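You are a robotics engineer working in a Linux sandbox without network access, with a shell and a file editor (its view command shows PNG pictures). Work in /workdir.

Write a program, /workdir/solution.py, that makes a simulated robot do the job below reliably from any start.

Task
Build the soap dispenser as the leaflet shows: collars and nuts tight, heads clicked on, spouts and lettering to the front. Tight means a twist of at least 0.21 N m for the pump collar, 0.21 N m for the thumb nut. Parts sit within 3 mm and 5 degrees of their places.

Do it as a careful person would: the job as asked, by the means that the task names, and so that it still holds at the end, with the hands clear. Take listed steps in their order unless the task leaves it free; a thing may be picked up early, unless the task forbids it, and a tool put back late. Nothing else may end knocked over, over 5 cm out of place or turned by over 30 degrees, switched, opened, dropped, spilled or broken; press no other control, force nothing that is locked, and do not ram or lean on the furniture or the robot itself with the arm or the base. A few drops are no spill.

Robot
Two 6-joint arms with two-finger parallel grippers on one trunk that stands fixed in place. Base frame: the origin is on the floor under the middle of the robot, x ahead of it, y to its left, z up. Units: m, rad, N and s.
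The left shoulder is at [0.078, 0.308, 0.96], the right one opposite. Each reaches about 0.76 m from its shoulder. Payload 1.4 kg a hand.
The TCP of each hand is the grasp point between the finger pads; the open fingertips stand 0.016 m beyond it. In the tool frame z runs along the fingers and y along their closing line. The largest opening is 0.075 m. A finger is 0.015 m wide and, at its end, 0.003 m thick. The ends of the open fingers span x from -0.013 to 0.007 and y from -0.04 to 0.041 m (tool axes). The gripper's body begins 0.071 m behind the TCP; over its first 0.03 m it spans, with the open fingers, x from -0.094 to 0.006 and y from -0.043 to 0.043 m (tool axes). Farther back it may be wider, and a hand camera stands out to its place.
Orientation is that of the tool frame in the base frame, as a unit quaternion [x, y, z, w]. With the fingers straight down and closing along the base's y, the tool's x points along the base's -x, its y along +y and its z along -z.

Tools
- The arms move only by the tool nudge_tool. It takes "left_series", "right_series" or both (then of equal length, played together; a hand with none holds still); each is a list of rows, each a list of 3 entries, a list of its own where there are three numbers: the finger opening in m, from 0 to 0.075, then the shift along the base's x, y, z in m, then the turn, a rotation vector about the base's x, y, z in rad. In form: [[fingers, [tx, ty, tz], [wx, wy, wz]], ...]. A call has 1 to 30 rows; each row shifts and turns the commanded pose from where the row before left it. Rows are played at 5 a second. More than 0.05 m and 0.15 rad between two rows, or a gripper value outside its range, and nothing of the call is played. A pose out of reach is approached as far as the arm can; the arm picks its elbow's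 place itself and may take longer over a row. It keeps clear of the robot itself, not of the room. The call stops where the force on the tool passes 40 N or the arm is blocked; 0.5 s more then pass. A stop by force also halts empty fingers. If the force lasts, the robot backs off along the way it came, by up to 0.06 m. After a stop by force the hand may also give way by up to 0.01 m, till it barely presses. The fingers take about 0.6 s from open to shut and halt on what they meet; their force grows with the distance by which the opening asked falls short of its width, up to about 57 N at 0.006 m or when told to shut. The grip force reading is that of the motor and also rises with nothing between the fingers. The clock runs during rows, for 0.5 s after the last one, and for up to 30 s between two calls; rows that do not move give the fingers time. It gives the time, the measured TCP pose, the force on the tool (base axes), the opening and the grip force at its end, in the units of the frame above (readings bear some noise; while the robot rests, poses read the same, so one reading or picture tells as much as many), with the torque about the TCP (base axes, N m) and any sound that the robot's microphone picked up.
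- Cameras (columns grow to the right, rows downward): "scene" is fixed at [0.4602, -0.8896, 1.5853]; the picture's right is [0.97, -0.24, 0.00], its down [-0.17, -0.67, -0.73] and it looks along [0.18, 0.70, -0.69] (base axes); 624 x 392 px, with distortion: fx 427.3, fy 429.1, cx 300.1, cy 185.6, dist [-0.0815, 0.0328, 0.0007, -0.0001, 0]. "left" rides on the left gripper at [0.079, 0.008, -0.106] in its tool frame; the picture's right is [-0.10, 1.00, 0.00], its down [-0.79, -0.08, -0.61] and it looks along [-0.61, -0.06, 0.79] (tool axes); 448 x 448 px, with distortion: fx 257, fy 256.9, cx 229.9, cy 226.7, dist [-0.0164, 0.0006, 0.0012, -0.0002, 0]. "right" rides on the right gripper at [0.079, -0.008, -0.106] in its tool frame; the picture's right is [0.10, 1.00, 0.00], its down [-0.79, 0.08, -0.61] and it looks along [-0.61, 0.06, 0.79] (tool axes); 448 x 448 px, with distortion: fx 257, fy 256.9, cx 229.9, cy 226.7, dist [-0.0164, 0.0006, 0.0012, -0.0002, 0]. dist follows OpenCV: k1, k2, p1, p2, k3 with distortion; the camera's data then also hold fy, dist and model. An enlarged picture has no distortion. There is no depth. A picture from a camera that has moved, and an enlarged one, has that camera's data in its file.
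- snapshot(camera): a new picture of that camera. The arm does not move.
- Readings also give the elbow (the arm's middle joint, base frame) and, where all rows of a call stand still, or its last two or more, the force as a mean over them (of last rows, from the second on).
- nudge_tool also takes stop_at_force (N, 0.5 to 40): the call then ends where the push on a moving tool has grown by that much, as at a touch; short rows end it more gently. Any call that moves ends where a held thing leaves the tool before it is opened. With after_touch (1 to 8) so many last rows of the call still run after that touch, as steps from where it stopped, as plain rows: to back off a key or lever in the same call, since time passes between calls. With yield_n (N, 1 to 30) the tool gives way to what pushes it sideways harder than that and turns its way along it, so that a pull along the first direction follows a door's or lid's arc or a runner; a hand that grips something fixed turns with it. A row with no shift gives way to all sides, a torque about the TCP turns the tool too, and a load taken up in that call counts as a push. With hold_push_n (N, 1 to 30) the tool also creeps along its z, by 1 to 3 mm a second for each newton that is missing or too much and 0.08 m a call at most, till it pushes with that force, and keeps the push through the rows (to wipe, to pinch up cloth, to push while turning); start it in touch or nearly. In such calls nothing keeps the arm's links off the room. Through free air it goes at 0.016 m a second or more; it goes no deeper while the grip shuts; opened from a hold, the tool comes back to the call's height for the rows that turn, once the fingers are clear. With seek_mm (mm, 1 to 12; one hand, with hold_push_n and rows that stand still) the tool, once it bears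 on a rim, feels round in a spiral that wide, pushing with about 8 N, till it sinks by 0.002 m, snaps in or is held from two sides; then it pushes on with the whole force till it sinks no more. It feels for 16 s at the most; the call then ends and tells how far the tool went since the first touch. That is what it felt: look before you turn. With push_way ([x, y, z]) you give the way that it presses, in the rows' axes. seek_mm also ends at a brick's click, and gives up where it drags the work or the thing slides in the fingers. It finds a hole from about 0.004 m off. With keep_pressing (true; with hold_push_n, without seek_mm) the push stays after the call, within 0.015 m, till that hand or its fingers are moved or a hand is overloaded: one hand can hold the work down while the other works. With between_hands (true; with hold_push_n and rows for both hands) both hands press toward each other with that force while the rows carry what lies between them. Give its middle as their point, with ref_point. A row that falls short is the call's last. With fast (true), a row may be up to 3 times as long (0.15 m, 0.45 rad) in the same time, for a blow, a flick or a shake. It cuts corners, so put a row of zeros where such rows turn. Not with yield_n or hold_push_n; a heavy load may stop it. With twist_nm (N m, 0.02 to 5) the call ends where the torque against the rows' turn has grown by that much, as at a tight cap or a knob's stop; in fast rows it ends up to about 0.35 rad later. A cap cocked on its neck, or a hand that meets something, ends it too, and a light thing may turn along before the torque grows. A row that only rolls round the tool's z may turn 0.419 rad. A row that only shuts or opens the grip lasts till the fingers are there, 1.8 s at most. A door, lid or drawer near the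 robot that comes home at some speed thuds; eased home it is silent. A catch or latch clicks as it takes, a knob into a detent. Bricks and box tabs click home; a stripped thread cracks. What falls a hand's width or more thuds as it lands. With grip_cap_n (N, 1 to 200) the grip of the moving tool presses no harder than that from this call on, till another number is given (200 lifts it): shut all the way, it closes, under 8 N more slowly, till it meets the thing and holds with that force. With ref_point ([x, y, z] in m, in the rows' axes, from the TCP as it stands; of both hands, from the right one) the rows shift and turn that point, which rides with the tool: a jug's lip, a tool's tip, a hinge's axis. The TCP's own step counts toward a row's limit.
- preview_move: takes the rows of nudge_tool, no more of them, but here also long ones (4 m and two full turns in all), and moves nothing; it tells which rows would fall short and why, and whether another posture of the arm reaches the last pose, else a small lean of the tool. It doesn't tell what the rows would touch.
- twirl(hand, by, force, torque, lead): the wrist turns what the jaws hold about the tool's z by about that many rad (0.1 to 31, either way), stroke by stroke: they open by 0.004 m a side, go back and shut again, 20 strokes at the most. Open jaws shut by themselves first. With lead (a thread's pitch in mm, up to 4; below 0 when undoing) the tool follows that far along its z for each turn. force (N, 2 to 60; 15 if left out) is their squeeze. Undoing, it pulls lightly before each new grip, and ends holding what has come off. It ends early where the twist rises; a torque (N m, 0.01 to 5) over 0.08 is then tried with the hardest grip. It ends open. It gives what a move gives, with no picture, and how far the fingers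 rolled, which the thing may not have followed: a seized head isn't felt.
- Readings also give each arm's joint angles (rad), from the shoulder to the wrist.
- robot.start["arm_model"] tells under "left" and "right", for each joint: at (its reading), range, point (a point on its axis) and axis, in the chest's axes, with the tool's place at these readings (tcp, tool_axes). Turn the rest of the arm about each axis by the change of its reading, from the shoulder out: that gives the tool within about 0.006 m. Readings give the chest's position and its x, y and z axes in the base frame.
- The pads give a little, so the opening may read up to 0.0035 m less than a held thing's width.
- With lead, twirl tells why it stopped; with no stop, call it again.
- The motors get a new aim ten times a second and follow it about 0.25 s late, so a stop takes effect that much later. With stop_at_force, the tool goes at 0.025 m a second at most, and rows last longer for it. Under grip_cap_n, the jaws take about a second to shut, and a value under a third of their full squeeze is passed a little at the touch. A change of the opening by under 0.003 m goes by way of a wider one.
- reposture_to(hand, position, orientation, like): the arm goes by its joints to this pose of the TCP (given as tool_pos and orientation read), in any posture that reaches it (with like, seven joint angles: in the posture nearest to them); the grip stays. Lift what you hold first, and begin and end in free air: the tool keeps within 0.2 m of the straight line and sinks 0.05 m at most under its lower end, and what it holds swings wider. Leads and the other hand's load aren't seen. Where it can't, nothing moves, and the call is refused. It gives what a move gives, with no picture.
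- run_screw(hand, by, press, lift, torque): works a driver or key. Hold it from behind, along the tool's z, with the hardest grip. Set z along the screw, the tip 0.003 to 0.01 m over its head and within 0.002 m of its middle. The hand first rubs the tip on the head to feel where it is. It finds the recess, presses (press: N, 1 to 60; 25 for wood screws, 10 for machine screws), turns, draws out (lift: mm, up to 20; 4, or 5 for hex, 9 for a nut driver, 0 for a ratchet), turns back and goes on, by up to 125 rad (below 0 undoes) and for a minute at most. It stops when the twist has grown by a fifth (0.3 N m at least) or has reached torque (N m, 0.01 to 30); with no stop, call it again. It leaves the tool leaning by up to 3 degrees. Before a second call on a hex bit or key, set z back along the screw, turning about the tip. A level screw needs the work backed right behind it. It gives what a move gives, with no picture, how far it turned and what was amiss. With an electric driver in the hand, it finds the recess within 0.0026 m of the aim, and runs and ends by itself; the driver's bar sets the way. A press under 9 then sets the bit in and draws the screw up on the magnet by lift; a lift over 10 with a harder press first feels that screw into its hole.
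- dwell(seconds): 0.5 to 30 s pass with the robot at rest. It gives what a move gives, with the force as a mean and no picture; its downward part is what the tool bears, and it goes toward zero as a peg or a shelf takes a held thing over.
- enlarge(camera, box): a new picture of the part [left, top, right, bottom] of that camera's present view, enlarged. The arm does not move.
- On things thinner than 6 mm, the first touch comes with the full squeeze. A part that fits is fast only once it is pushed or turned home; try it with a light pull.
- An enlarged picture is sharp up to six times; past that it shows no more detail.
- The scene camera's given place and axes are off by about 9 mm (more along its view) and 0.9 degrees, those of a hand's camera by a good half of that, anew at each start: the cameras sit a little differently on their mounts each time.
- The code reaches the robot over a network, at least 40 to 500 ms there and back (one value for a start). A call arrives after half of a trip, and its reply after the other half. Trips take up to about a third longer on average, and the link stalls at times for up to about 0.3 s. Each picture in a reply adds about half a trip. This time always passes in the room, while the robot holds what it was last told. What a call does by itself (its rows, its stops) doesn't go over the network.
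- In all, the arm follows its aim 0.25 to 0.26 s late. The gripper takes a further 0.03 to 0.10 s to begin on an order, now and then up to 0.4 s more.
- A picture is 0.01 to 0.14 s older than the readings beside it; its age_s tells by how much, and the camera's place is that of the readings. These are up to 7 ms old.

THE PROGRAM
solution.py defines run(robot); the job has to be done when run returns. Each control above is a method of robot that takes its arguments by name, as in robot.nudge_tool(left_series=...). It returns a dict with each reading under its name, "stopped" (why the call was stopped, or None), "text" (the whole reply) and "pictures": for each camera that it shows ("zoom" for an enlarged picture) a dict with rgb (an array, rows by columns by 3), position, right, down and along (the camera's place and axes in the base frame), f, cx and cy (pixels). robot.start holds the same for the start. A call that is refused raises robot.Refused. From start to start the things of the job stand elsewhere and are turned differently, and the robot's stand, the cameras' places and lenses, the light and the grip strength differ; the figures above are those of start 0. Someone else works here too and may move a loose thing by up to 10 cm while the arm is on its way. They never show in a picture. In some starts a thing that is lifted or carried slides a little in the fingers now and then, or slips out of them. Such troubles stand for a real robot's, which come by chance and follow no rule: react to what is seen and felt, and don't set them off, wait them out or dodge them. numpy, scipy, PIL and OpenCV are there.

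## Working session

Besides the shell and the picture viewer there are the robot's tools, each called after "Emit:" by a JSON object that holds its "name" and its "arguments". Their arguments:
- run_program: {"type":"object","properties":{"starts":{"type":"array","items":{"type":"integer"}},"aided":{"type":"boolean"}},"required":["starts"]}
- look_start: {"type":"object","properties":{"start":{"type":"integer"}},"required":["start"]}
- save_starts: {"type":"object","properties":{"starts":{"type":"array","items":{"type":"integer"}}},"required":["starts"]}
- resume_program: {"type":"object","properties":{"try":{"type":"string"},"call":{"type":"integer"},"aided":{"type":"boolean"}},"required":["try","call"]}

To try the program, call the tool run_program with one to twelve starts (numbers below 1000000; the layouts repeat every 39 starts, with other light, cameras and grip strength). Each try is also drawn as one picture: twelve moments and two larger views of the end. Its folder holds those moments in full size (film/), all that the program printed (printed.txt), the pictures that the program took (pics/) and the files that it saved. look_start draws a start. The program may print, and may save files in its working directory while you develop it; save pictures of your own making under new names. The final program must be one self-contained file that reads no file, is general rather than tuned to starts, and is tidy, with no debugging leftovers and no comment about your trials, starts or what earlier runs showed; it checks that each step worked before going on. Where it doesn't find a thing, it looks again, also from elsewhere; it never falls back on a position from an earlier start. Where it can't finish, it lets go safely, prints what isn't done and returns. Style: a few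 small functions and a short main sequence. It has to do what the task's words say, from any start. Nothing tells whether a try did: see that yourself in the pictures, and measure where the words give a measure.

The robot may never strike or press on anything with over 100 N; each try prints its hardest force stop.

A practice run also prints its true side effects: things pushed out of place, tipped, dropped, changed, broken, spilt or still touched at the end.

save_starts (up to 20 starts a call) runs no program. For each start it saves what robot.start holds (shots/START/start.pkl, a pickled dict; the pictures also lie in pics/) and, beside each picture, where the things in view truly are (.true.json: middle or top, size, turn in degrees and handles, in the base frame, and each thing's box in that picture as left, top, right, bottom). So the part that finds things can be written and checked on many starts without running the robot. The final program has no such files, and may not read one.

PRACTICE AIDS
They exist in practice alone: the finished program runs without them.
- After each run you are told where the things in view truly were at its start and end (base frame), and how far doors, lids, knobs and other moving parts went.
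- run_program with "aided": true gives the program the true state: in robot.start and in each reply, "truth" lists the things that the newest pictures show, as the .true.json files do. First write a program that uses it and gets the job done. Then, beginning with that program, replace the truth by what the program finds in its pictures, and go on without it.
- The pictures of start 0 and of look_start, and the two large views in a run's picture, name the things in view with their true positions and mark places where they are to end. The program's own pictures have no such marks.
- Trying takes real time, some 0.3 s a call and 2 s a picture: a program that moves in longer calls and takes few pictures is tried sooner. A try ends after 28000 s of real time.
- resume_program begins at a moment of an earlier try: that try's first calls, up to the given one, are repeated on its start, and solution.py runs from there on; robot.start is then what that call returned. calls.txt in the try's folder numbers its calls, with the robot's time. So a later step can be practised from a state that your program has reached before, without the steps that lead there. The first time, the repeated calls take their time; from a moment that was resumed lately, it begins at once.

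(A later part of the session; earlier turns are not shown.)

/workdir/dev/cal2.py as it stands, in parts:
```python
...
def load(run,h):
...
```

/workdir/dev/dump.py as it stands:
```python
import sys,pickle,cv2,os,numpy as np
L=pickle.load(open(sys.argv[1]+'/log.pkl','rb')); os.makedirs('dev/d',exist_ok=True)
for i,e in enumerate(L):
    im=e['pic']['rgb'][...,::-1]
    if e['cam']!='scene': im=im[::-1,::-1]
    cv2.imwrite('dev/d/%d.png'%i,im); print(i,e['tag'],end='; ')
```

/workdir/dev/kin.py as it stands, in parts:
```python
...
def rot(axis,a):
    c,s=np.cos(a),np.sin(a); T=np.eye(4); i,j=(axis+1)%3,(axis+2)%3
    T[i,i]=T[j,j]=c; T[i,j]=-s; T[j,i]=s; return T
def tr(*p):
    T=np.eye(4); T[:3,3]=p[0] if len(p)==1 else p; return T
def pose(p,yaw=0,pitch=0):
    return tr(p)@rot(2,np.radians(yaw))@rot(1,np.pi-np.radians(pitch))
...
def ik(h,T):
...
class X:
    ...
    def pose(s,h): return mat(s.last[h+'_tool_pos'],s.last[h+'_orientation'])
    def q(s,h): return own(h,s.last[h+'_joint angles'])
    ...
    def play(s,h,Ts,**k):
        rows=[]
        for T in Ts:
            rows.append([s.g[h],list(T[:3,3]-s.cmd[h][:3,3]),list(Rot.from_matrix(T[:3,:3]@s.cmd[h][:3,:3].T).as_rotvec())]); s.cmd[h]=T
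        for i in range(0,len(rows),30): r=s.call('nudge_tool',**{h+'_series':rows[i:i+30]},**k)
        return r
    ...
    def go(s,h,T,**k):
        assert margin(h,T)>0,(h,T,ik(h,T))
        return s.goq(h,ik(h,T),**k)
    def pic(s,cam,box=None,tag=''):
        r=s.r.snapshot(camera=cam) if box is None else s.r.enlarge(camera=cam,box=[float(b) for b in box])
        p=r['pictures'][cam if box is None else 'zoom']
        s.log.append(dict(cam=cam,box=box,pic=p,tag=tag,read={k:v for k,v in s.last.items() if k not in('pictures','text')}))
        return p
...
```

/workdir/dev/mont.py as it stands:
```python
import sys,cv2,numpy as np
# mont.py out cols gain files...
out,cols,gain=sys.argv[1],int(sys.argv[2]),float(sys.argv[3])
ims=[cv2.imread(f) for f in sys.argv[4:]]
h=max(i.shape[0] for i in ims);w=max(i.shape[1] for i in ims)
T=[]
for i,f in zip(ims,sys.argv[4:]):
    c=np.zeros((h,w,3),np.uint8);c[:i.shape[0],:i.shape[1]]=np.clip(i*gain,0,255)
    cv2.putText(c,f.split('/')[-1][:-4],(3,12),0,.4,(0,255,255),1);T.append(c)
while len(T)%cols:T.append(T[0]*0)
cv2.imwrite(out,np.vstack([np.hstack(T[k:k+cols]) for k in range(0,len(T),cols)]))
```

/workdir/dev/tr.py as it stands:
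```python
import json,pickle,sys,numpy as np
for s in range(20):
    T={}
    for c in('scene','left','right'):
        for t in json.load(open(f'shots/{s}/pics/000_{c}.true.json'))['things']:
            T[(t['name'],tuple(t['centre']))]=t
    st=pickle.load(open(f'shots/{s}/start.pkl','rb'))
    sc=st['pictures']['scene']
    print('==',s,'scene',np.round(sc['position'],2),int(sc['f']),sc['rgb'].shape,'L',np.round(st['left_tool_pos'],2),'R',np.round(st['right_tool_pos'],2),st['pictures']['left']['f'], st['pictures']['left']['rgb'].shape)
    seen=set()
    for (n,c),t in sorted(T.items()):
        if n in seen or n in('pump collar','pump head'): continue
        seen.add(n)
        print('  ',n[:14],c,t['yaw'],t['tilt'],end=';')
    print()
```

View /workdir/dev/v.png

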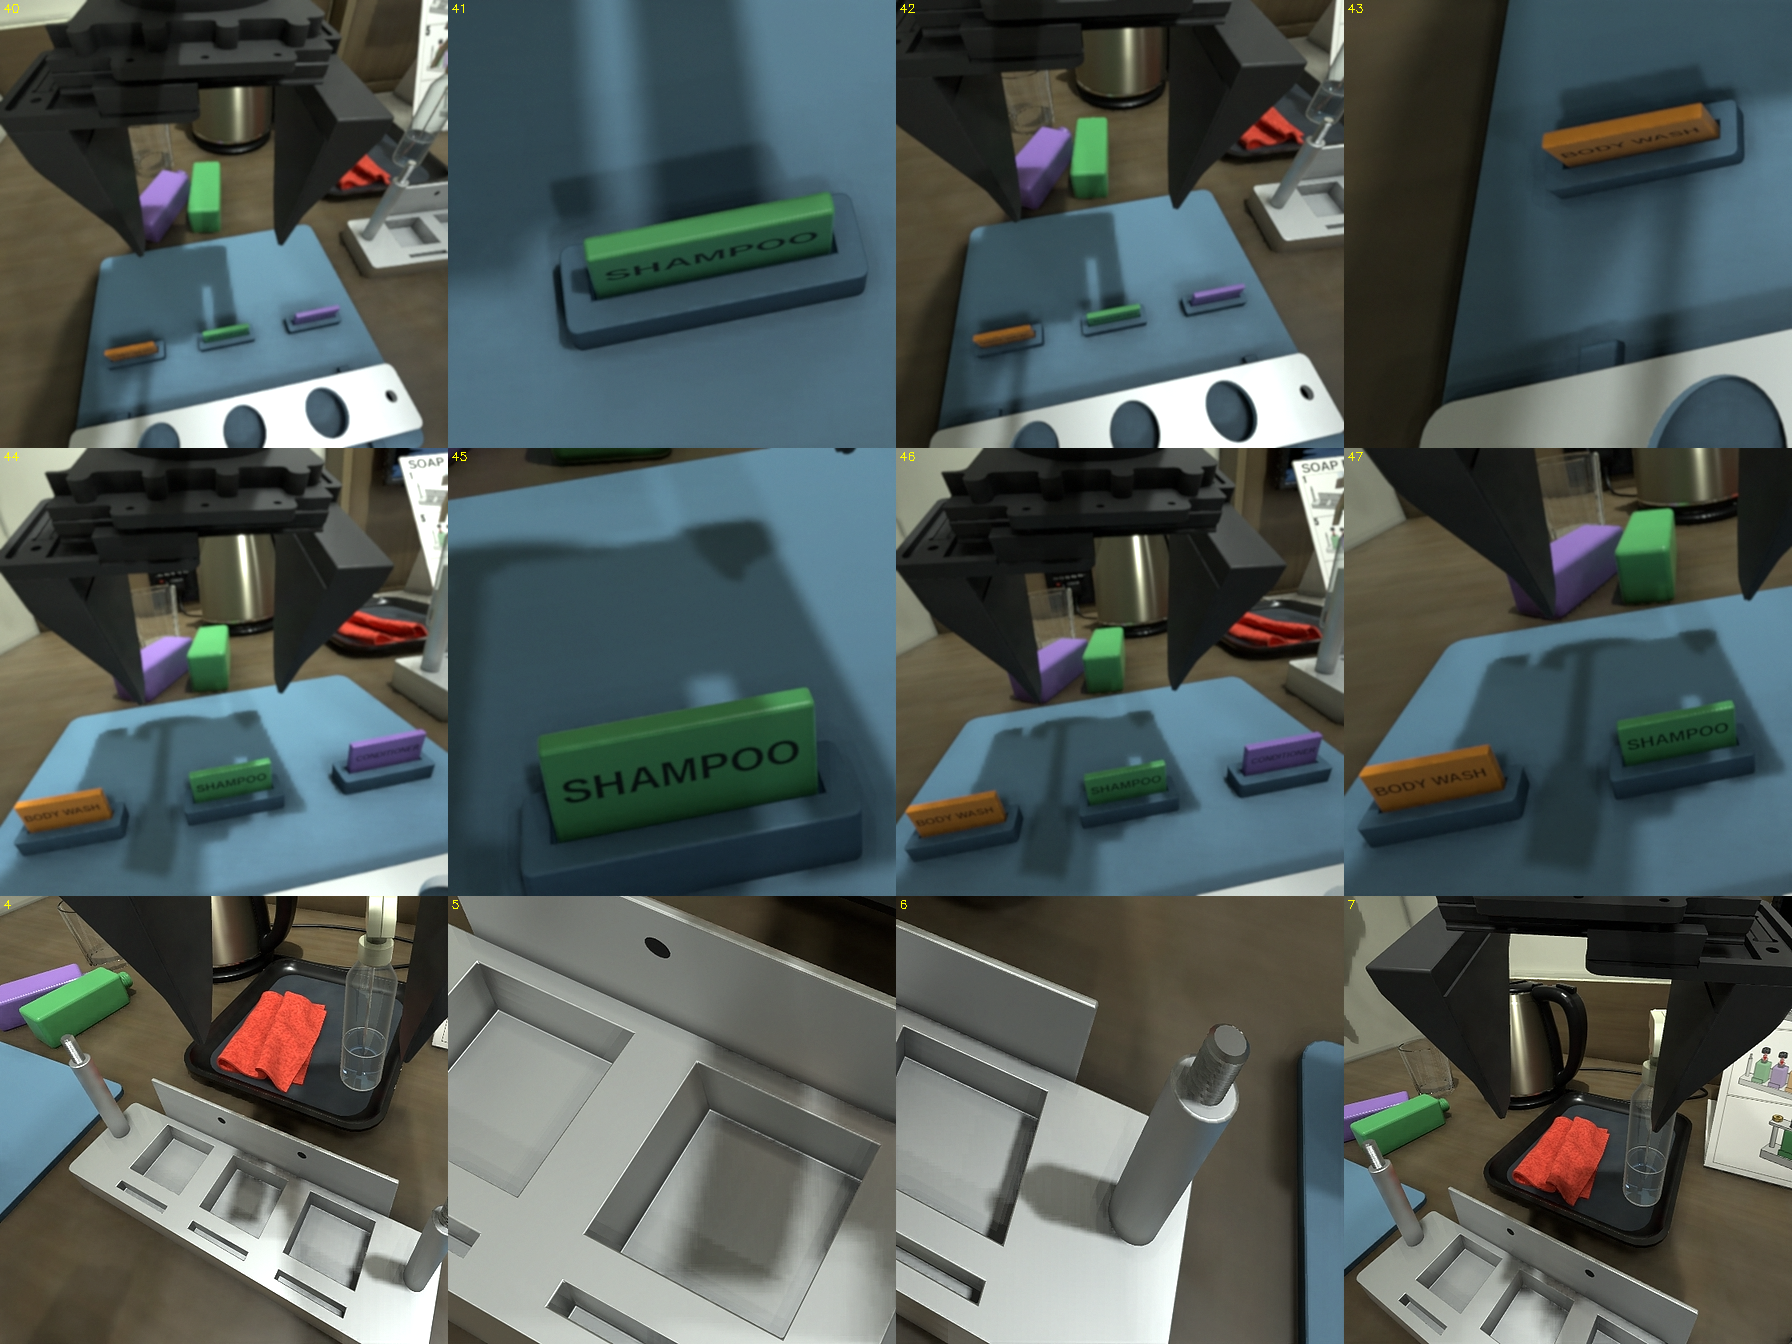

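```bash
cd /workdir && python3 dev/tr.py | cut -c1-420 | grep -v == | sed -e 's/pump insert/ins/; s/dispenser brac/BR/; s/shampoo refill/G/; s/conditioner re/P/; s/body wash refi/O/; s/  */ /g' | head -20 | cut -c1-330; cat > dev/e6.py <<'EOF'
def run(robot):
    x=X(robot); R='right';L='left'
    def truth(n):
        r=robot.snapshot(camera='scene'); t=[t for t in r['truth'] if n in t['name']]
        return t[0] if t else None
    def show(t,h=R):
        r=x.last; print(t,'%.1f'%r['time'],np.round((ik(h,x.cmd[h])-x.q(h))*1e3).astype(int),r[h+'_tool_pos'],r[h+'_force'],r[h+'_ft_torque'],r[h+'_gripper_width'],r[h+'_gripper_force'])
    b=[t for t in robot.start['truth'] if 'bracket' in t['name']][0]; print(b)
    B=tr(*b['centre'][:2],.75)@rot(2,np.radians(b['yaw']+90))@rot(2,-np.pi/2)@tr(0,.006,0)
    if b['centre'][0]<.5:
        P=(B@[0,.029,.06,1])[:3]; yaw=b['yaw']+180
        x.go(R,pose(P+[0,0,.12],yaw,0)); x.g[R]=.04; x.go(R,pose(P+[0,0,.01],yaw,0),hold=3); show('at')
        x.g[R]=0; x.play(R,[x.cmd[R]]*4); show('shut')
        for dz in (.02,.03,.04,.05,.06,.08): x.go(R,pose(P+[0,0,dz],yaw,0),hold=3); show('up')
        print(truth('bracket')); x.pic(R)
        x.go(R,pose(P+[-.03,0,.08],yaw+40,0),hold=3); show('turned'); print(truth('bracket'))
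        x.go(R,pose(P+[-.03,0,.01],yaw+40,0),hold=3); show('down')
        x.g[R]=.04; x.play(R,[x.cmd[R]]*4); x.go(R,pose(P+[-.03,0,.15],yaw+40,0)); print(truth('bracket'))
    else:
        P=min([(B@[s*.124,0,.07,1])[:3] for s in(-1,1)],key=lambda p:np.hypot(p[0]-.06,p[1]+.3)); az=np.degrees(np.arctan2(P[1]+.3,P[0]-.06)); d=np.array([np.cos(np.radians(az)),np.sin(np.radians(az)),0])
        x.go(R,pose(P+[0,0,.15]-.05*d,az,40)); x.go(R,pose(P+[0,0,.02]-.05*d,az,40)); x.go(R,pose(P+[0,0,.005],az,40),hold=3); show('at'); x.pic(R)
        x.g[R]=0; x.play(R,[x.cmd[R]]*4); show('shut')
        for k in range(1,11): x.go(R,pose(P+[-.01*k,0,.005],az,40),hold=2); show('drag')
        print(truth('bracket')); x.pic(R)
        x.go(R,pose(P+[-.09,0,.005],az,40))
        x.g[R]=.075; x.play(R,[x.cmd[R]]*4); x.go(R,pose(P+[-.13,0,.15],az,40)); print(truth('bracket'))
    x.go(R,pose([.3,-.4,1.0],0,10))
EOF
cat dev/kin.py dev/e6.py > solution.py
```

```text
 body wash plat (0.568, 0.332, 0.773) -94.0 0; O (0.754, 0.148, 0.771) -128.0 90; P (0.645, 0.27, 0.82) -176.0 0; BR (0.604, -0.101, 0.818) -94.0 0; lock bar (0.487, 0.247, 0.77) -94.0 0; ins (0.645, -0.447, 0.831) -90.0 0; G (0.426, -0.025, 0.812) 60.0 0; thumb nut (0.445, -0.35, 0.765) -90.0 0;
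 body wash plat (0.428, 0.315, 0.773) -90.0 0; O (0.487, 0.007, 0.771) -38.0 90; conditioner pl (0.428, 0.135, 0.773) -90.0 0; P (0.614, 0.143, 0.812) 11.0 0; BR (0.375, -0.098, 0.818) 75.0 0; lock bar (0.353, 0.225, 0.77) -90.0 0; ins (0.545, -0.447, 0.831) -90.0 0; shampoo plate (0.428, 0.225, 0.773) -90.0 0; G (0.649, 0.242, 
 body wash plat (0.378, 0.315, 0.773) -90.0 0; O (0.326, 0.03, 0.812) 98.0 0; conditioner pl (0.378, 0.135, 0.773) -90.0 0; P (0.495, 0.424, 0.812) -135.0 0; BR (0.416, -0.08, 0.818) -95.0 0; lock bar (0.303, 0.225, 0.77) -90.0 0; ins (0.495, -0.447, 0.831) -90.0 0; shampoo plate (0.378, 0.225, 0.773) -90.0 0; G (0.568, 0.161, 0
 body wash plat (0.478, 0.372, 0.773) -86.0 0; O (0.536, 0.21, 0.82) 123.0 0; conditioner pl (0.49, 0.192, 0.773) -86.0 0; P (0.68, 0.386, 0.774) -171.0 90; BR (0.511, -0.041, 0.818) -118.0 0; lock bar (0.41, 0.277, 0.77) -86.0 0; ins (0.595, -0.397, 0.831) -90.0 0; shampoo plate (0.484, 0.282, 0.773) -86.0 0; G (0.599, 0.517, 0
 body wash plat (0.378, 0.415, 0.773) -90.0 0; O (0.276, 0.528, 0.812) -97.0 0; conditioner pl (0.378, 0.235, 0.773) -90.0 0; P (0.564, 0.261, 0.812) 61.0 0; BR (0.413, 0.017, 0.818) 80.0 0; lock bar (0.303, 0.325, 0.77) -90.0 0; ins (0.495, -0.347, 0.831) -90.0 0; shampoo plate (0.378, 0.325, 0.773) -90.0 0; G (0.294, 0.134, 0.
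 body wash plat (0.418, 0.398, 0.773) -90.0 0; O (0.332, 0.065, 0.812) -120.0 0; conditioner pl (0.418, 0.218, 0.773) -90.0 0; P (0.601, 0.246, 0.812) -35.0 0; BR (0.421, -0.101, 0.818) -163.0 0; lock bar (0.343, 0.308, 0.77) -90.0 0; ins (0.545, -0.397, 0.831) -90.0 0; shampoo plate (0.418, 0.308, 0.773) -90.0 0; G (0.651, 0.15
 body wash plat (0.528, 0.315, 0.773) -90.0 0; O (0.754, 0.196, 0.812) -50.0 0; conditioner pl (0.528, 0.135, 0.773) -90.0 0; P (0.534, 0.432, 0.812) 39.0 0; BR (0.57, -0.098, 0.818) -75.0 0; lock bar (0.453, 0.225, 0.77) -90.0 0; ins (0.645, -0.447, 0.831) -90.0 0; shampoo plate (0.528, 0.225, 0.773) -90.0 0; G (0.444, -0.151, 
 body wash plat (0.528, 0.415, 0.773) -90.0 0; O (0.764, 0.37, 0.812) -4.0 0; conditioner pl (0.528, 0.235, 0.773) -90.0 0; P (0.75, 0.229, 0.812) -111.0 0; BR (0.422, 0.017, 0.818) -96.0 0; lock bar (0.453, 0.325, 0.77) -90.0 0; ins (0.645, -0.347, 0.831) -90.0 0; shampoo plate (0.528, 0.325, 0.773) -90.0 0; G (0.671, 0.514, 0.
 body wash plat (0.427, 0.472, 0.773) -91.0 0; O (0.505, 0.463, 0.82) 74.0 0; conditioner pl (0.424, 0.292, 0.773) -91.0 0; P (0.618, 0.427, 0.812) -1.0 0; BR (0.424, 0.036, 0.818) 29.0 0; lock bar (0.351, 0.383, 0.77) -91.0 0; ins (0.545, -0.297, 0.831) -90.0 0; shampoo plate (0.426, 0.382, 0.773) -91.0 0; G (0.465, 0.181, 0.81
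 body wash plat (0.428, 0.415, 0.773) -90.0 0; O (0.649, 0.197, 0.812) 156.0 0; conditioner pl (0.428, 0.235, 0.773) -90.0 0; P (0.385, 0.512, 0.812) 12.0 0; BR (0.422, -0.02, 0.818) 27.0 0; lock bar (0.353, 0.325, 0.77) -90.0 0; ins (0.545, -0.347, 0.831) -90.0 0; shampoo plate (0.428, 0.325, 0.773) -90.0 0; G (0.544, 0.291, 0.
 body wash plat (0.478, 0.315, 0.773) -90.0 0; O (0.652, 0.243, 0.812) 165.0 0; conditioner pl (0.478, 0.135, 0.773) -90.0 0; P (0.7, 0.342, 0.812) -32.0 0; BR (0.404, -0.077, 0.818) -106.0 0; lock bar (0.403, 0.225, 0.77) -90.0 0; ins (0.595, -0.447, 0.831) -90.0 0; shampoo plate (0.478, 0.225, 0.773) -90.0 0; G (0.54, 0.186, 0
 body wash plat (0.472, 0.322, 0.773) -90.0 0; O (0.698, 0.165, 0.812) -12.0 0; conditioner pl (0.472, 0.142, 0.773) -90.0 0; P (0.53, 0.438, 0.774) -91.0 90; BR (0.529, -0.079, 0.818) -83.0 0; lock bar (0.397, 0.232, 0.77) -90.0 0; ins (0.595, -0.447, 0.831) -90.0 0; G (0.424, -0.058, 0.812) -122.0 0;
 body wash plat (0.378, 0.315, 0.773) -90.0 0; O (0.279, -0.031, 0.812) 15.0 0; conditioner pl (0.378, 0.135, 0.773) -90.0 0; P (0.587, 0.281, 0.771) -122.0 90; BR (0.444, -0.091, 0.818) -94.0 0; lock bar (0.303, 0.225, 0.77) -90.0 0; ins (0.495, -0.447, 0.831) -90.0 0; shampoo plate (0.378, 0.225, 0.773) -90.0 0; G (0.588, 0.21
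 body wash plat (0.524, 0.389, 0.773) -91.0 0; O (0.575, 0.353, 0.82) -81.0 0; conditioner pl (0.521, 0.209, 0.773) -91.0 0; P (0.743, 0.203, 0.812) -4.0 0; BR (0.531, -0.07, 0.818) -30.0 0; lock bar (0.447, 0.3, 0.77) -91.0 0; ins (0.645, -0.397, 0.831) -90.0 0; shampoo plate (0.522, 0.299, 0.773) -91.0 0; G (0.454, 0.091, 0.81
 body wash plat (0.429, 0.358, 0.773) -91.0 0; O (0.639, 0.468, 0.812) -162.0 0; conditioner pl (0.426, 0.178, 0.773) -91.0 0; P (0.627, 0.196, 0.812) -40.0 0; BR (0.431, -0.037, 0.818) 32.0 0; lock bar (0.353, 0.269, 0.77) -91.0 0; ins (0.545, -0.397, 0.831) -90.0 0; shampoo plate (0.428, 0.268, 0.773) -91.0 0; G (0.626, 0.358,
 body wash plat (0.428, 0.465, 0.773) -90.0 0; O (0.328, 0.126, 0.812) 179.0 0; conditioner pl (0.428, 0.285, 0.773) -90.0 0; P (0.293, 0.463, 0.812) -89.0 0; BR (0.444, 0.054, 0.818) -75.0 0; lock bar (0.353, 0.375, 0.77) -90.0 0; ins (0.545, -0.297, 0.831) -90.0 0; shampoo plate (0.428, 0.375, 0.773) -90.0 0; G (0.525, 0.498, 
 body wash plat (0.514, 0.278, 0.773) -88.0 0; O (0.718, 0.264, 0.812) -142.0 0; conditioner pl (0.52, 0.098, 0.773) -88.0 0; P (0.571, 0.243, 0.82) -141.0 0; BR (0.446, -0.145, 0.818) -76.0 0; lock bar (0.442, 0.186, 0.77) -88.0 0; ins (0.645, -0.497, 0.831) -90.0 0; shampoo plate (0.517, 0.188, 0.773) -88.0 0; G (0.726, 0.131,
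 body wash plat (0.378, 0.265, 0.773) -90.0 0; O (0.302, -0.031, 0.812) 72.0 0; conditioner pl (0.378, 0.085, 0.773) -90.0 0; P (0.435, -0.019, 0.812) -19.0 0; BR (0.372, -0.148, 0.818) -171.0 0; lock bar (0.303, 0.175, 0.77) -90.0 0; ins (0.495, -0.497, 0.831) -90.0 0; shampoo plate (0.378, 0.175, 0.773) -90.0 0; G (0.517, 0.41
 body wash plat (0.378, 0.265, 0.773) -90.0 0; O (0.278, -0.014, 0.812) 169.0 0; conditioner pl (0.378, 0.085, 0.773) -90.0 0; P (0.583, 0.133, 0.812) -157.0 0; BR (0.414, -0.134, 0.818) -92.0 0; lock bar (0.303, 0.175, 0.77) -90.0 0; ins (0.495, -0.497, 0.831) -90.0 0; shampoo plate (0.378, 0.175, 0.773) -90.0 0; G (0.502, 0.40
 body wash plat (0.518, 0.421, 0.773) -96.0 0; O (0.715, 0.434, 0.774) -128.0 90; P (0.685, 0.279, 0.812) 152.0 0; BR (0.478, -0.043, 0.818) 30.0 0; lock bar (0.434, 0.339, 0.77) -96.0 0; ins (0.595, -0.347, 0.831) -90.0 0; shampoo plate (0.509, 0.331, 0.773) -96.0 0; G (0.557, 0.56, 0.771) -179.0 90;
```

Emit:
{"name": "run_program", "arguments": {"starts": [12,0], "aided": true}}

```text
start 12: the program crashed; ended at 0 s after 0 calls; force stops 0; side effects: none; picture: runs/008_start12/film.png
truly, at the start (base frame, m): dispenser bracket middle [0.444, -0.091, 0.818], turned -94.0 degrees; shampoo plate middle [0.378, 0.225, 0.773], turned -90.0 degrees; shampoo refill middle [0.588, 0.215, 0.774], turned -10.0 degrees; pump insert middle [0.495, -0.323, 0.831], turned -90.0 degrees; conditioner plate middle [0.378, 0.135, 0.773], turned -90.0 degrees; conditioner refill middle [0.587, 0.281, 0.771], turned -122.0 degrees; pump insert middle [0.495, -0.385, 0.831], turned -90.0 degrees; body wash plate middle [0.378, 0.315, 0.773], turned -90.0 degrees; body wash refill middle [0.279, -0.031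, 0.812], turned 15.0 degrees; pump insert middle [0.495, -0.447, 0.831], turned -90.0 degrees; lock bar middle [0.303, 0.225, 0.77], turned -90.0 degrees; pump collar middle [0.428, -0.315, 0.766], turned -90.0 degrees; pump head middle [0.357, -0.315, 0.768], turned -90.0 degrees; pump collar middle [0.428, -0.385, 0.766], turned -90.0 degrees; pump head middle [0.357, -0.385, 0.768], turned -90.0 degrees; pump collar middle [0.428, -0.455, 0.766], turned -90.0 degrees
truly, at the end (base frame, m): dispenser bracket middle [0.444, -0.091, 0.818], turned -94.0 degrees; shampoo plate middle [0.378, 0.225, 0.773], turned -90.0 degrees; shampoo refill middle [0.588, 0.215, 0.774], turned -10.0 degrees; pump insert middle [0.495, -0.323, 0.831], turned -90.0 degrees; conditioner plate middle [0.378, 0.135, 0.773], turned -90.0 degrees; conditioner refill middle [0.587, 0.281, 0.771], turned -122.0 degrees; pump insert middle [0.495, -0.385, 0.831], turned -90.0 degrees; body wash plate middle [0.378, 0.315, 0.773], turned -90.0 degrees; body wash refill middle [0.279, -0.031, 0.812], turned 15.0 degrees; pump insert middle [0.495, -0.447, 0.831], turned -90.0 degrees; lock bar middle [0.303, 0.225, 0.77], turned -90.0 degrees; pump collar middle [0.428, -0.315, 0.766], turned -90.0 degrees; pump head middle [0.357, -0.315, 0.768], turned -90.0 degrees; pump collar middle [0.428, -0.385, 0.766], turned -90.0 degrees; pump head middle [0.357, -0.385, 0.768], turned -90.0 degrees; pump collar middle [0.428, -0.455, 0.766], turned -90.0 degrees
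{'name': 'dispenser bracket', 'centre': [0.444, -0.091, 0.818], 'size': [0.276, 0.074, 0.136], 'yaw': -94.0, 'tilt': 0, 'foot_top_z': [0.75, 0.886]}
Traceback (most recent call last):
  File "solution.py", line 92, in run
    x.go(R,pose(P+[0,0,.12],yaw,0)); x.g[R]=.04; x.go(R,pose(P+[0,0,.01],yaw,0),hold=3); show('at')
    ~~~~^^^^^^^^^^^^^^^^^^^^^^^^^^^
  File "solution.py", line 64, in go
    assert margin(h,T)>0,(h,T,ik(h,T))
           ^^^^^^^^^^^^^
AssertionError: ('right', array([[-0.0698, -0.9976,  0.    ,  0.4789],
       [-0.9976,  0.0698,  0.    , -0.0934],
       [-0.    ,  0.    , -1.    ,  0.93  ],
       [ 0.    ,  0.    ,  0.    ,  1.    ]]), array([ 0.5356,  1.1002, -1.2273,  0.1272,  0.    ,  0.9654]))

start 0: the program ran to its end; ended at 32 s after 22 calls; force stops 0; side effects: none; picture: runs/008_start0/film.png
truly, at the start (base frame, m): dispenser bracket middle [0.604, -0.101, 0.818], turned -94.0 degrees; shampoo refill middle [0.426, -0.025, 0.812], turned 60.0 degrees; pump insert middle [0.645, -0.323, 0.831], turned -90.0 degrees; conditioner refill middle [0.645, 0.27, 0.82], turned -176.0 degrees; pump insert middle [0.645, -0.385, 0.831], turned -90.0 degrees; body wash plate middle [0.568, 0.332, 0.773], turned -94.0 degrees; body wash refill middle [0.754, 0.148, 0.771], turned -128.0 degrees; pump insert middle [0.645, -0.447, 0.831], turned -90.0 degrees; lock bar middle [0.487, 0.247, 0.77], turned -94.0 degrees; pump collar middle [0.578, -0.315, 0.766], turned -90.0 degrees; pump head middle [0.507, -0.315, 0.768], turned -90.0 degrees; pump collar middle [0.578, -0.385, 0.766], turned -90.0 degrees; pump head middle [0.507, -0.385, 0.768], turned -90.0 degrees; pump collar middle [0.578, -0.455, 0.766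], turned -90.0 degrees; pump head middle [0.507, -0.455, 0.768], turned -90.0 degrees; thumb nut middle [0.445, -0.35, 0.765], turned -90.0 degrees
truly, at the end (base frame, m): dispenser bracket middle [0.561, -0.107, 0.818], turned -110.0 degrees; shampoo refill middle [0.426, -0.025, 0.812], turned 60.0 degrees; pump insert middle [0.645, -0.323, 0.831], turned -90.0 degrees; conditioner refill middle [0.645, 0.27, 0.82], turned -176.0 degrees; pump insert middle [0.645, -0.385, 0.831], turned -90.0 degrees; body wash plate middle [0.568, 0.332, 0.773], turned -94.0 degrees; body wash refill middle [0.754, 0.148, 0.771], turned -128.0 degrees; pump insert middle [0.645, -0.447, 0.831], turned -90.0 degrees; lock bar middle [0.487, 0.247, 0.77], turned -94.0 degrees; pump collar middle [0.578, -0.315, 0.766], turned -90.0 degrees; pump head middle [0.507, -0.315, 0.768], turned -90.0 degrees; pump collar middle [0.578, -0.385, 0.766], turned -90.0 degrees; pump head middle [0.507, -0.385, 0.768], turned -90.0 degrees; pump collar middle [0.578, -0.455, 0.766], turned -90.0 degrees; pump head middle [0.507, -0.455, 0.768], turned -90.0 degrees; thumb nut middle [0.445, -0.35, 0.765], turned -90.0 degrees
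{'name': 'dispenser bracket', 'centre': [0.604, -0.101, 0.818], 'size': [0.276, 0.074, 0.136], 'yaw': -94.0, 'tilt': 0, 'foot_top_z': [0.75, 0.886]}
at 6.5 [ -4  23 -18  17  -7 -12] [0.6021, -0.2227, 0.8332] [-6.7, -0.7, 1.1] [0.0, -0.07, 0.03] 0.0752 0.2
shut 9.2 [ -1  21 -11   8   9 -12] [0.6027, -0.2265, 0.8335] [-7.5, -0.7, 0.9] [-0.22, -0.21, 0.05] 0.0135 56.5
drag 10.6 [  0  -8  37  -3   8 -14] [0.6019, -0.2268, 0.8334] [5.4, 1.1, 2.9] [-0.33, 0.19, -0.05] 0.0135 56.8
drag 12.1 [  3 -22  37  51  12 -17] [0.6015, -0.2264, 0.8327] [10.4, 0.9, 0.2] [-0.26, 0.21, -0.01] 0.0135 56.7
drag 13.5 [  2 -23  31  70  15 -17] [0.5939, -0.2269, 0.8329] [11.1, 1.6, 0.4] [-0.29, 0.15, -0.09] 0.0135 57.6
drag 14.9 [  3 -22  27  73  16 -17] [0.5839, -0.2274, 0.833] [11.1, 1.1, 0.1] [-0.29, 0.1, -0.02] 0.0135 57.0
drag 16.3 [  6 -23  32  70  18 -17] [0.5743, -0.228, 0.8334] [11.9, 1.8, -1.0] [-0.31, 0.12, -0.1] 0.0136 56.5
drag 17.8 [  3 -23  32  69  23 -20] [0.5648, -0.2281, 0.834] [9.9, 1.8, -1.0] [-0.45, 0.08, -0.18] 0.0136 56.9
drag 19.2 [  4 -21  29  68  25 -23] [0.5536, -0.2283, 0.8336] [11.3, 1.0, -2.7] [-0.31, 0.11, -0.05] 0.0135 56.7
drag 20.6 [  4 -20  26  64  20 -21] [0.5418, -0.2284, 0.8323] [10.3, 2.2, -2.7] [-0.28, 0.15, -0.04] 0.0135 56.5
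drag 22.1 [  4 -22  25  63  18 -22] [0.5318, -0.2276, 0.8322] [10.4, 0.8, -2.8] [-0.3, 0.2, 0.0] 0.0135 57.0
drag 23.5 [  5 -27  34  61  17 -23] [0.5235, -0.2271, 0.8319] [11.0, 0.1, -3.3] [-0.29, 0.13, -0.08] 0.0135 56.9
{'name': 'dispenser bracket', 'centre': [0.561, -0.107, 0.818], 'size': [0.276, 0.074, 0.136], 'yaw': -110.0, 'tilt': 0, 'foot_top_z': [0.75, 0.886]}
{'name': 'dispenser bracket', 'centre': [0.561, -0.107, 0.818], 'size': [0.276, 0.074, 0.136], 'yaw': -110.0, 'tilt': 0, 'foot_top_z': [0.75, 0.886]}
```

Emit:
{"name": "run_program", "arguments": {"starts": [12,0], "aided": true}}

```text
start 12: the program ran to its end; ended at 26 s after 17 calls; force stops 0; side effects: none; picture: runs/009_start12/film.png
truly, at the start (base frame, m): dispenser bracket middle [0.444, -0.091, 0.818], turned -94.0 degrees; shampoo plate middle [0.378, 0.225, 0.773], turned -90.0 degrees; shampoo refill middle [0.588, 0.215, 0.774], turned -10.0 degrees; pump insert middle [0.495, -0.323, 0.831], turned -90.0 degrees; conditioner plate middle [0.378, 0.135, 0.773], turned -90.0 degrees; conditioner refill middle [0.587, 0.281, 0.771], turned -122.0 degrees; pump insert middle [0.495, -0.385, 0.831], turned -90.0 degrees; body wash plate middle [0.378, 0.315, 0.773], turned -90.0 degrees; body wash refill middle [0.279, -0.031, 0.812], turned 15.0 degrees; pump insert middle [0.495, -0.447, 0.831], turned -90.0 degrees; lock bar middle [0.303, 0.225, 0.77], turned -90.0 degrees; pump collar middle [0.428, -0.315, 0.766], turned -90.0 degrees; pump head middle [0.357, -0.315, 0.768], turned -90.0 degrees; pump collar middle [0.428, -0.385, 0.766], turned -90.0 degrees; pump head middle [0.357, -0.385, 0.768], turned -90.0 degrees; pump collar middle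 [0.428, -0.455, 0.766], turned -90.0 degrees
truly, at the end (base frame, m): dispenser bracket middle [0.444, -0.091, 0.818], turned -94.0 degrees; shampoo plate middle [0.378, 0.225, 0.773], turned -90.0 degrees; shampoo refill middle [0.588, 0.215, 0.774], turned -10.0 degrees; pump insert middle [0.495, -0.323, 0.831], turned -90.0 degrees; conditioner plate middle [0.378, 0.135, 0.773], turned -90.0 degrees; conditioner refill middle [0.587, 0.281, 0.771], turned -122.0 degrees; pump insert middle [0.495, -0.385, 0.831], turned -90.0 degrees; body wash plate middle [0.378, 0.315, 0.773], turned -90.0 degrees; body wash refill middle [0.279, -0.031, 0.812], turned 15.0 degrees; pump insert middle [0.495, -0.447, 0.831], turned -90.0 degrees; lock bar middle [0.303, 0.225, 0.77], turned -90.0 degrees; pump collar middle [0.428, -0.315, 0.766], turned -90.0 degrees; pump head middle [0.357, -0.315, 0.768], turned -90.0 degrees; pump collar middle [0.428, -0.385, 0.766], turned -90.0 degrees; pump head middle [0.357, -0.385, 0.768], turned -90.0 degrees; pump collar middle [0.428, -0.455, 0.766], turned -90.0 degrees
{'name': 'dispenser bracket', 'centre': [0.444, -0.091, 0.818], 'size': [0.276, 0.074, 0.136], 'yaw': -94.0, 'tilt': 0, 'foot_top_z': [0.75, 0.886]}
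at 4.9 [   2   34   22 -101   13   12] [0.4678, -0.1029, 0.8411] [1.4, 2.5, 10.4] [-0.05, -0.13, -0.02] 0.0394 0.1
shut 6.8 [  4  21  23 -33   8   6] [0.482, -0.0959, 0.835] [-0.5, 0.0, 3.4] [-0.07, 0.01, -0.03] 0.0002 44.6
up 8.4 [ 4  9  4 -1  8  6] [0.4822, -0.0957, 0.835] [-1.7, -1.2, 0.3] [-0.04, -0.04, -0.06] 0.0002 45.0
up 10.0 [  4  -3 -11   7   8   6] [0.4785, -0.0977, 0.8361] [-6.0, -2.8, -1.0] [0.0, -0.08, -0.04] 0.0002 44.5
up 11.5 [  4 -13 -11   4   8   6] [0.4772, -0.0981, 0.8418] [-4.1, -3.2, -2.2] [-0.03, -0.07, -0.06] 0.0002 44.4
up 13.1 [  4 -20 -19   5   8   6] [0.475, -0.0993, 0.8464] [-3.4, -0.9, -2.3] [0.02, -0.09, -0.04] 0.0002 44.7
up 14.7 [  4 -28 -16   8   8   6] [0.476, -0.099, 0.8537] [-2.0, -1.9, -3.1] [0.05, -0.06, -0.04] 0.0002 44.2
up 16.3 [  4 -33 -17  11   8   5] [0.4763, -0.0986, 0.8708] [-0.5, 0.8, -2.4] [0.02, -0.1, -0.03] 0.0002 44.9
{'name': 'dispenser bracket', 'centre': [0.444, -0.091, 0.818], 'size': [0.276, 0.074, 0.136], 'yaw': -94.0, 'tilt': 0, 'foot_top_z': [0.75, 0.886]}
turned 19.4 [  6 -27   5  21  15  20] [0.4548, -0.0957, 0.8803] [7.4, 3.4, -0.1] [-0.05, -0.06, -0.05] 0.0002 44.5
{'name': 'dispenser bracket', 'centre': [0.444, -0.091, 0.818], 'size': [0.276, 0.074, 0.136], 'yaw': -94.0, 'tilt': 0, 'foot_top_z': [0.75, 0.886]}
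down 21.6 [ 4 24 -8  0 15 18] [0.4509, -0.0975, 0.8284] [0.7, -0.4, 1.8] [-0.11, 0.02, -0.07] 0.0002 44.8
{'name': 'dispenser bracket', 'centre': [0.444, -0.091, 0.818], 'size': [0.276, 0.074, 0.136], 'yaw': -94.0, 'tilt': 0, 'foot_top_z': [0.75, 0.886]}

start 0: the program ran to its end; ended at 25 s after 20 calls; force stops 0; side effects: none; picture: runs/009_start0/film.png
truly, at the start (base frame, m): dispenser bracket middle [0.604, -0.101, 0.818], turned -94.0 degrees; shampoo refill middle [0.426, -0.025, 0.812], turned 60.0 degrees; pump insert middle [0.645, -0.323, 0.831], turned -90.0 degrees; conditioner refill middle [0.645, 0.27, 0.82], turned -176.0 degrees; pump insert middle [0.645, -0.385, 0.831], turned -90.0 degrees; body wash plate middle [0.568, 0.332, 0.773], turned -94.0 degrees; body wash refill middle [0.754, 0.148, 0.771], turned -128.0 degrees; pump insert middle [0.645, -0.447, 0.831], turned -90.0 degrees; lock bar middle [0.487, 0.247, 0.77], turned -94.0 degrees; pump collar middle [0.578, -0.315, 0.766], turned -90.0 degrees; pump head middle [0.507, -0.315, 0.768], turned -90.0 degrees; pump collar middle [0.578, -0.385, 0.766], turned -90.0 degrees; pump head middle [0.507, -0.385, 0.768], turned -90.0 degrees; pump collar middle [0.578, -0.455, 0.766], turned -90.0 degrees; pump head middle [0.507, -0.455, 0.768], turned -90.0 degrees; thumb nut middle [0.445, -0.35, 0.765], turned -90.0 degrees
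truly, at the end (base frame, m): dispenser bracket middle [0.506, -0.118, 0.818], turned -125.0 degrees; shampoo refill middle [0.426, -0.025, 0.812], turned 60.0 degrees; pump insert middle [0.645, -0.323, 0.831], turned -90.0 degrees; conditioner plate middle [0.556, 0.152, 0.773], turned -94.0 degrees; conditioner refill middle [0.645, 0.27, 0.82], turned -176.0 degrees; pump insert middle [0.645, -0.385, 0.831], turned -90.0 degrees; body wash plate middle [0.568, 0.332, 0.773], turned -94.0 degrees; body wash refill middle [0.754, 0.148, 0.771], turned -128.0 degrees; pump insert middle [0.645, -0.447, 0.831], turned -90.0 degrees; lock bar middle [0.487, 0.247, 0.77], turned -94.0 degrees; pump collar middle [0.578, -0.315, 0.766], turned -90.0 degrees; pump head middle [0.507, -0.315, 0.768], turned -90.0 degrees; pump collar middle [0.578, -0.385, 0.766], turned -90.0 degrees; pump head middle [0.507, -0.385, 0.768], turned -90.0 degrees; pump collar middle [0.578, -0.455, 0.766], turned -90.0 degrees; pump head middle [0.507, -0.455, 0.768], turned -90.0 degrees
{'name': 'dispenser bracket', 'centre': [0.604, -0.101, 0.818], 'size': [0.276, 0.074, 0.136], 'yaw': -94.0, 'tilt': 0, 'foot_top_z': [0.75, 0.886]}
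at 6.4 [ -4  21 -14  12  -9 -12] [0.6021, -0.2224, 0.8333] [-7.3, -0.8, 1.1] [-0.01, -0.07, 0.03] 0.0752 0.2
shut 9.1 [ -1  21 -12  12  10 -12] [0.6028, -0.2266, 0.8331] [-7.5, -0.7, 0.8] [-0.19, -0.21, 0.05] 0.0135 56.5
drag 10.2 [  4 -26  44  42  10 -17] [0.6017, -0.2263, 0.8323] [10.0, 2.5, -1.2] [-0.34, 0.23, -0.07] 0.0136 57.1
drag 11.2 [  5 -25  34  62  14 -17] [0.5836, -0.2275, 0.8326] [9.6, 2.0, -0.8] [-0.5, 0.01, -0.07] 0.0136 57.1
drag 12.2 [  3 -23  33  64  22 -20] [0.5643, -0.2281, 0.8337] [9.7, 1.4, -1.2] [-0.52, 0.13, -0.01] 0.0137 57.0
drag 13.3 [  3 -16  23  59  24 -21] [0.5399, -0.2289, 0.8317] [9.2, 0.1, -3.1] [-0.16, -0.07, -0.04] 0.0137 56.9
drag 14.3 [  1 -21  29  47  19 -19] [0.5201, -0.2268, 0.8317] [10.2, 2.4, -3.0] [-0.48, 0.07, -0.01] 0.0137 56.7
drag 15.3 [  2 -22  32  47  17 -20] [0.5005, -0.2262, 0.8316] [10.0, 0.0, -2.5] [-0.27, 0.15, 0.04] 0.0137 57.2
drag 16.3 [  1 -18  25  46  24 -16] [0.479, -0.2269, 0.8316] [8.6, 1.4, -2.3] [-0.42, 0.14, -0.15] 0.0137 57.2
drag 17.3 [  3 -15  24  43  22 -18] [0.4578, -0.2273, 0.8316] [9.1, 0.8, -2.3] [-0.4, 0.06, -0.02] 0.0137 57.2
drag 18.4 [  3 -18  22  48  17 -27] [0.4379, -0.2259, 0.8314] [8.3, 1.6, -4.4] [-0.24, 0.14, 0.0] 0.0137 57.4
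{'name': 'dispenser bracket', 'centre': [0.506, -0.118, 0.818], 'size': [0.276, 0.074, 0.136], 'yaw': -125.0, 'tilt': 0, 'foot_top_z': [0.75, 0.886]}
{'name': 'dispenser bracket', 'centre': [0.506, -0.118, 0.818], 'size': [0.276, 0.074, 0.136], 'yaw': -125.0, 'tilt': 0, 'foot_top_z': [0.75, 0.886]}
```

```bash
cd /workdir
python3 dev/dump.py runs/007_start10 >/dev/null; for i in 0 1 2 3; do cp dev/d/$i.png /tmp/g$i.png; done; python3 - <<'EOF'
import pickle,cv2,numpy as np
L=pickle.load(open('/workdir/runs/006_start10/log.pkl','rb'))
k=0
for e in L[1:]:
    if e['tag']=='finger':
        im=(np.clip((e['pic']['rgb'][::-1,::-1,::-1]/255.)**.6,0,1)*255).astype(np.uint8)
        cv2.imwrite('/tmp/f%d.png'%k,im); k+=1
        print(e['cam'],e['read'][e['cam']+'_gripper_width'],e['pic']['f'],e['pic']['cx'],e['pic']['cy'])
EOF
python3 dev/mont.py dev/v.png 4 1.0 /tmp/f{0,1,2,3,4,5,6,7}.png /tmp/g{0,1,2,3}.png
```

```text
left 0.0751 250.6 230.3 228.2
left 0.05 250.6 230.3 228.2
left 0.0249 250.6 230.3 228.2
left 0.0001 250.6 230.3 228.2
right 0.0748 250.6 230.3 228.2
right 0.0498 250.6 230.3 228.2
right 0.0251 250.6 230.3 228.2
right 0.0 250.6 230.3 228.2
```

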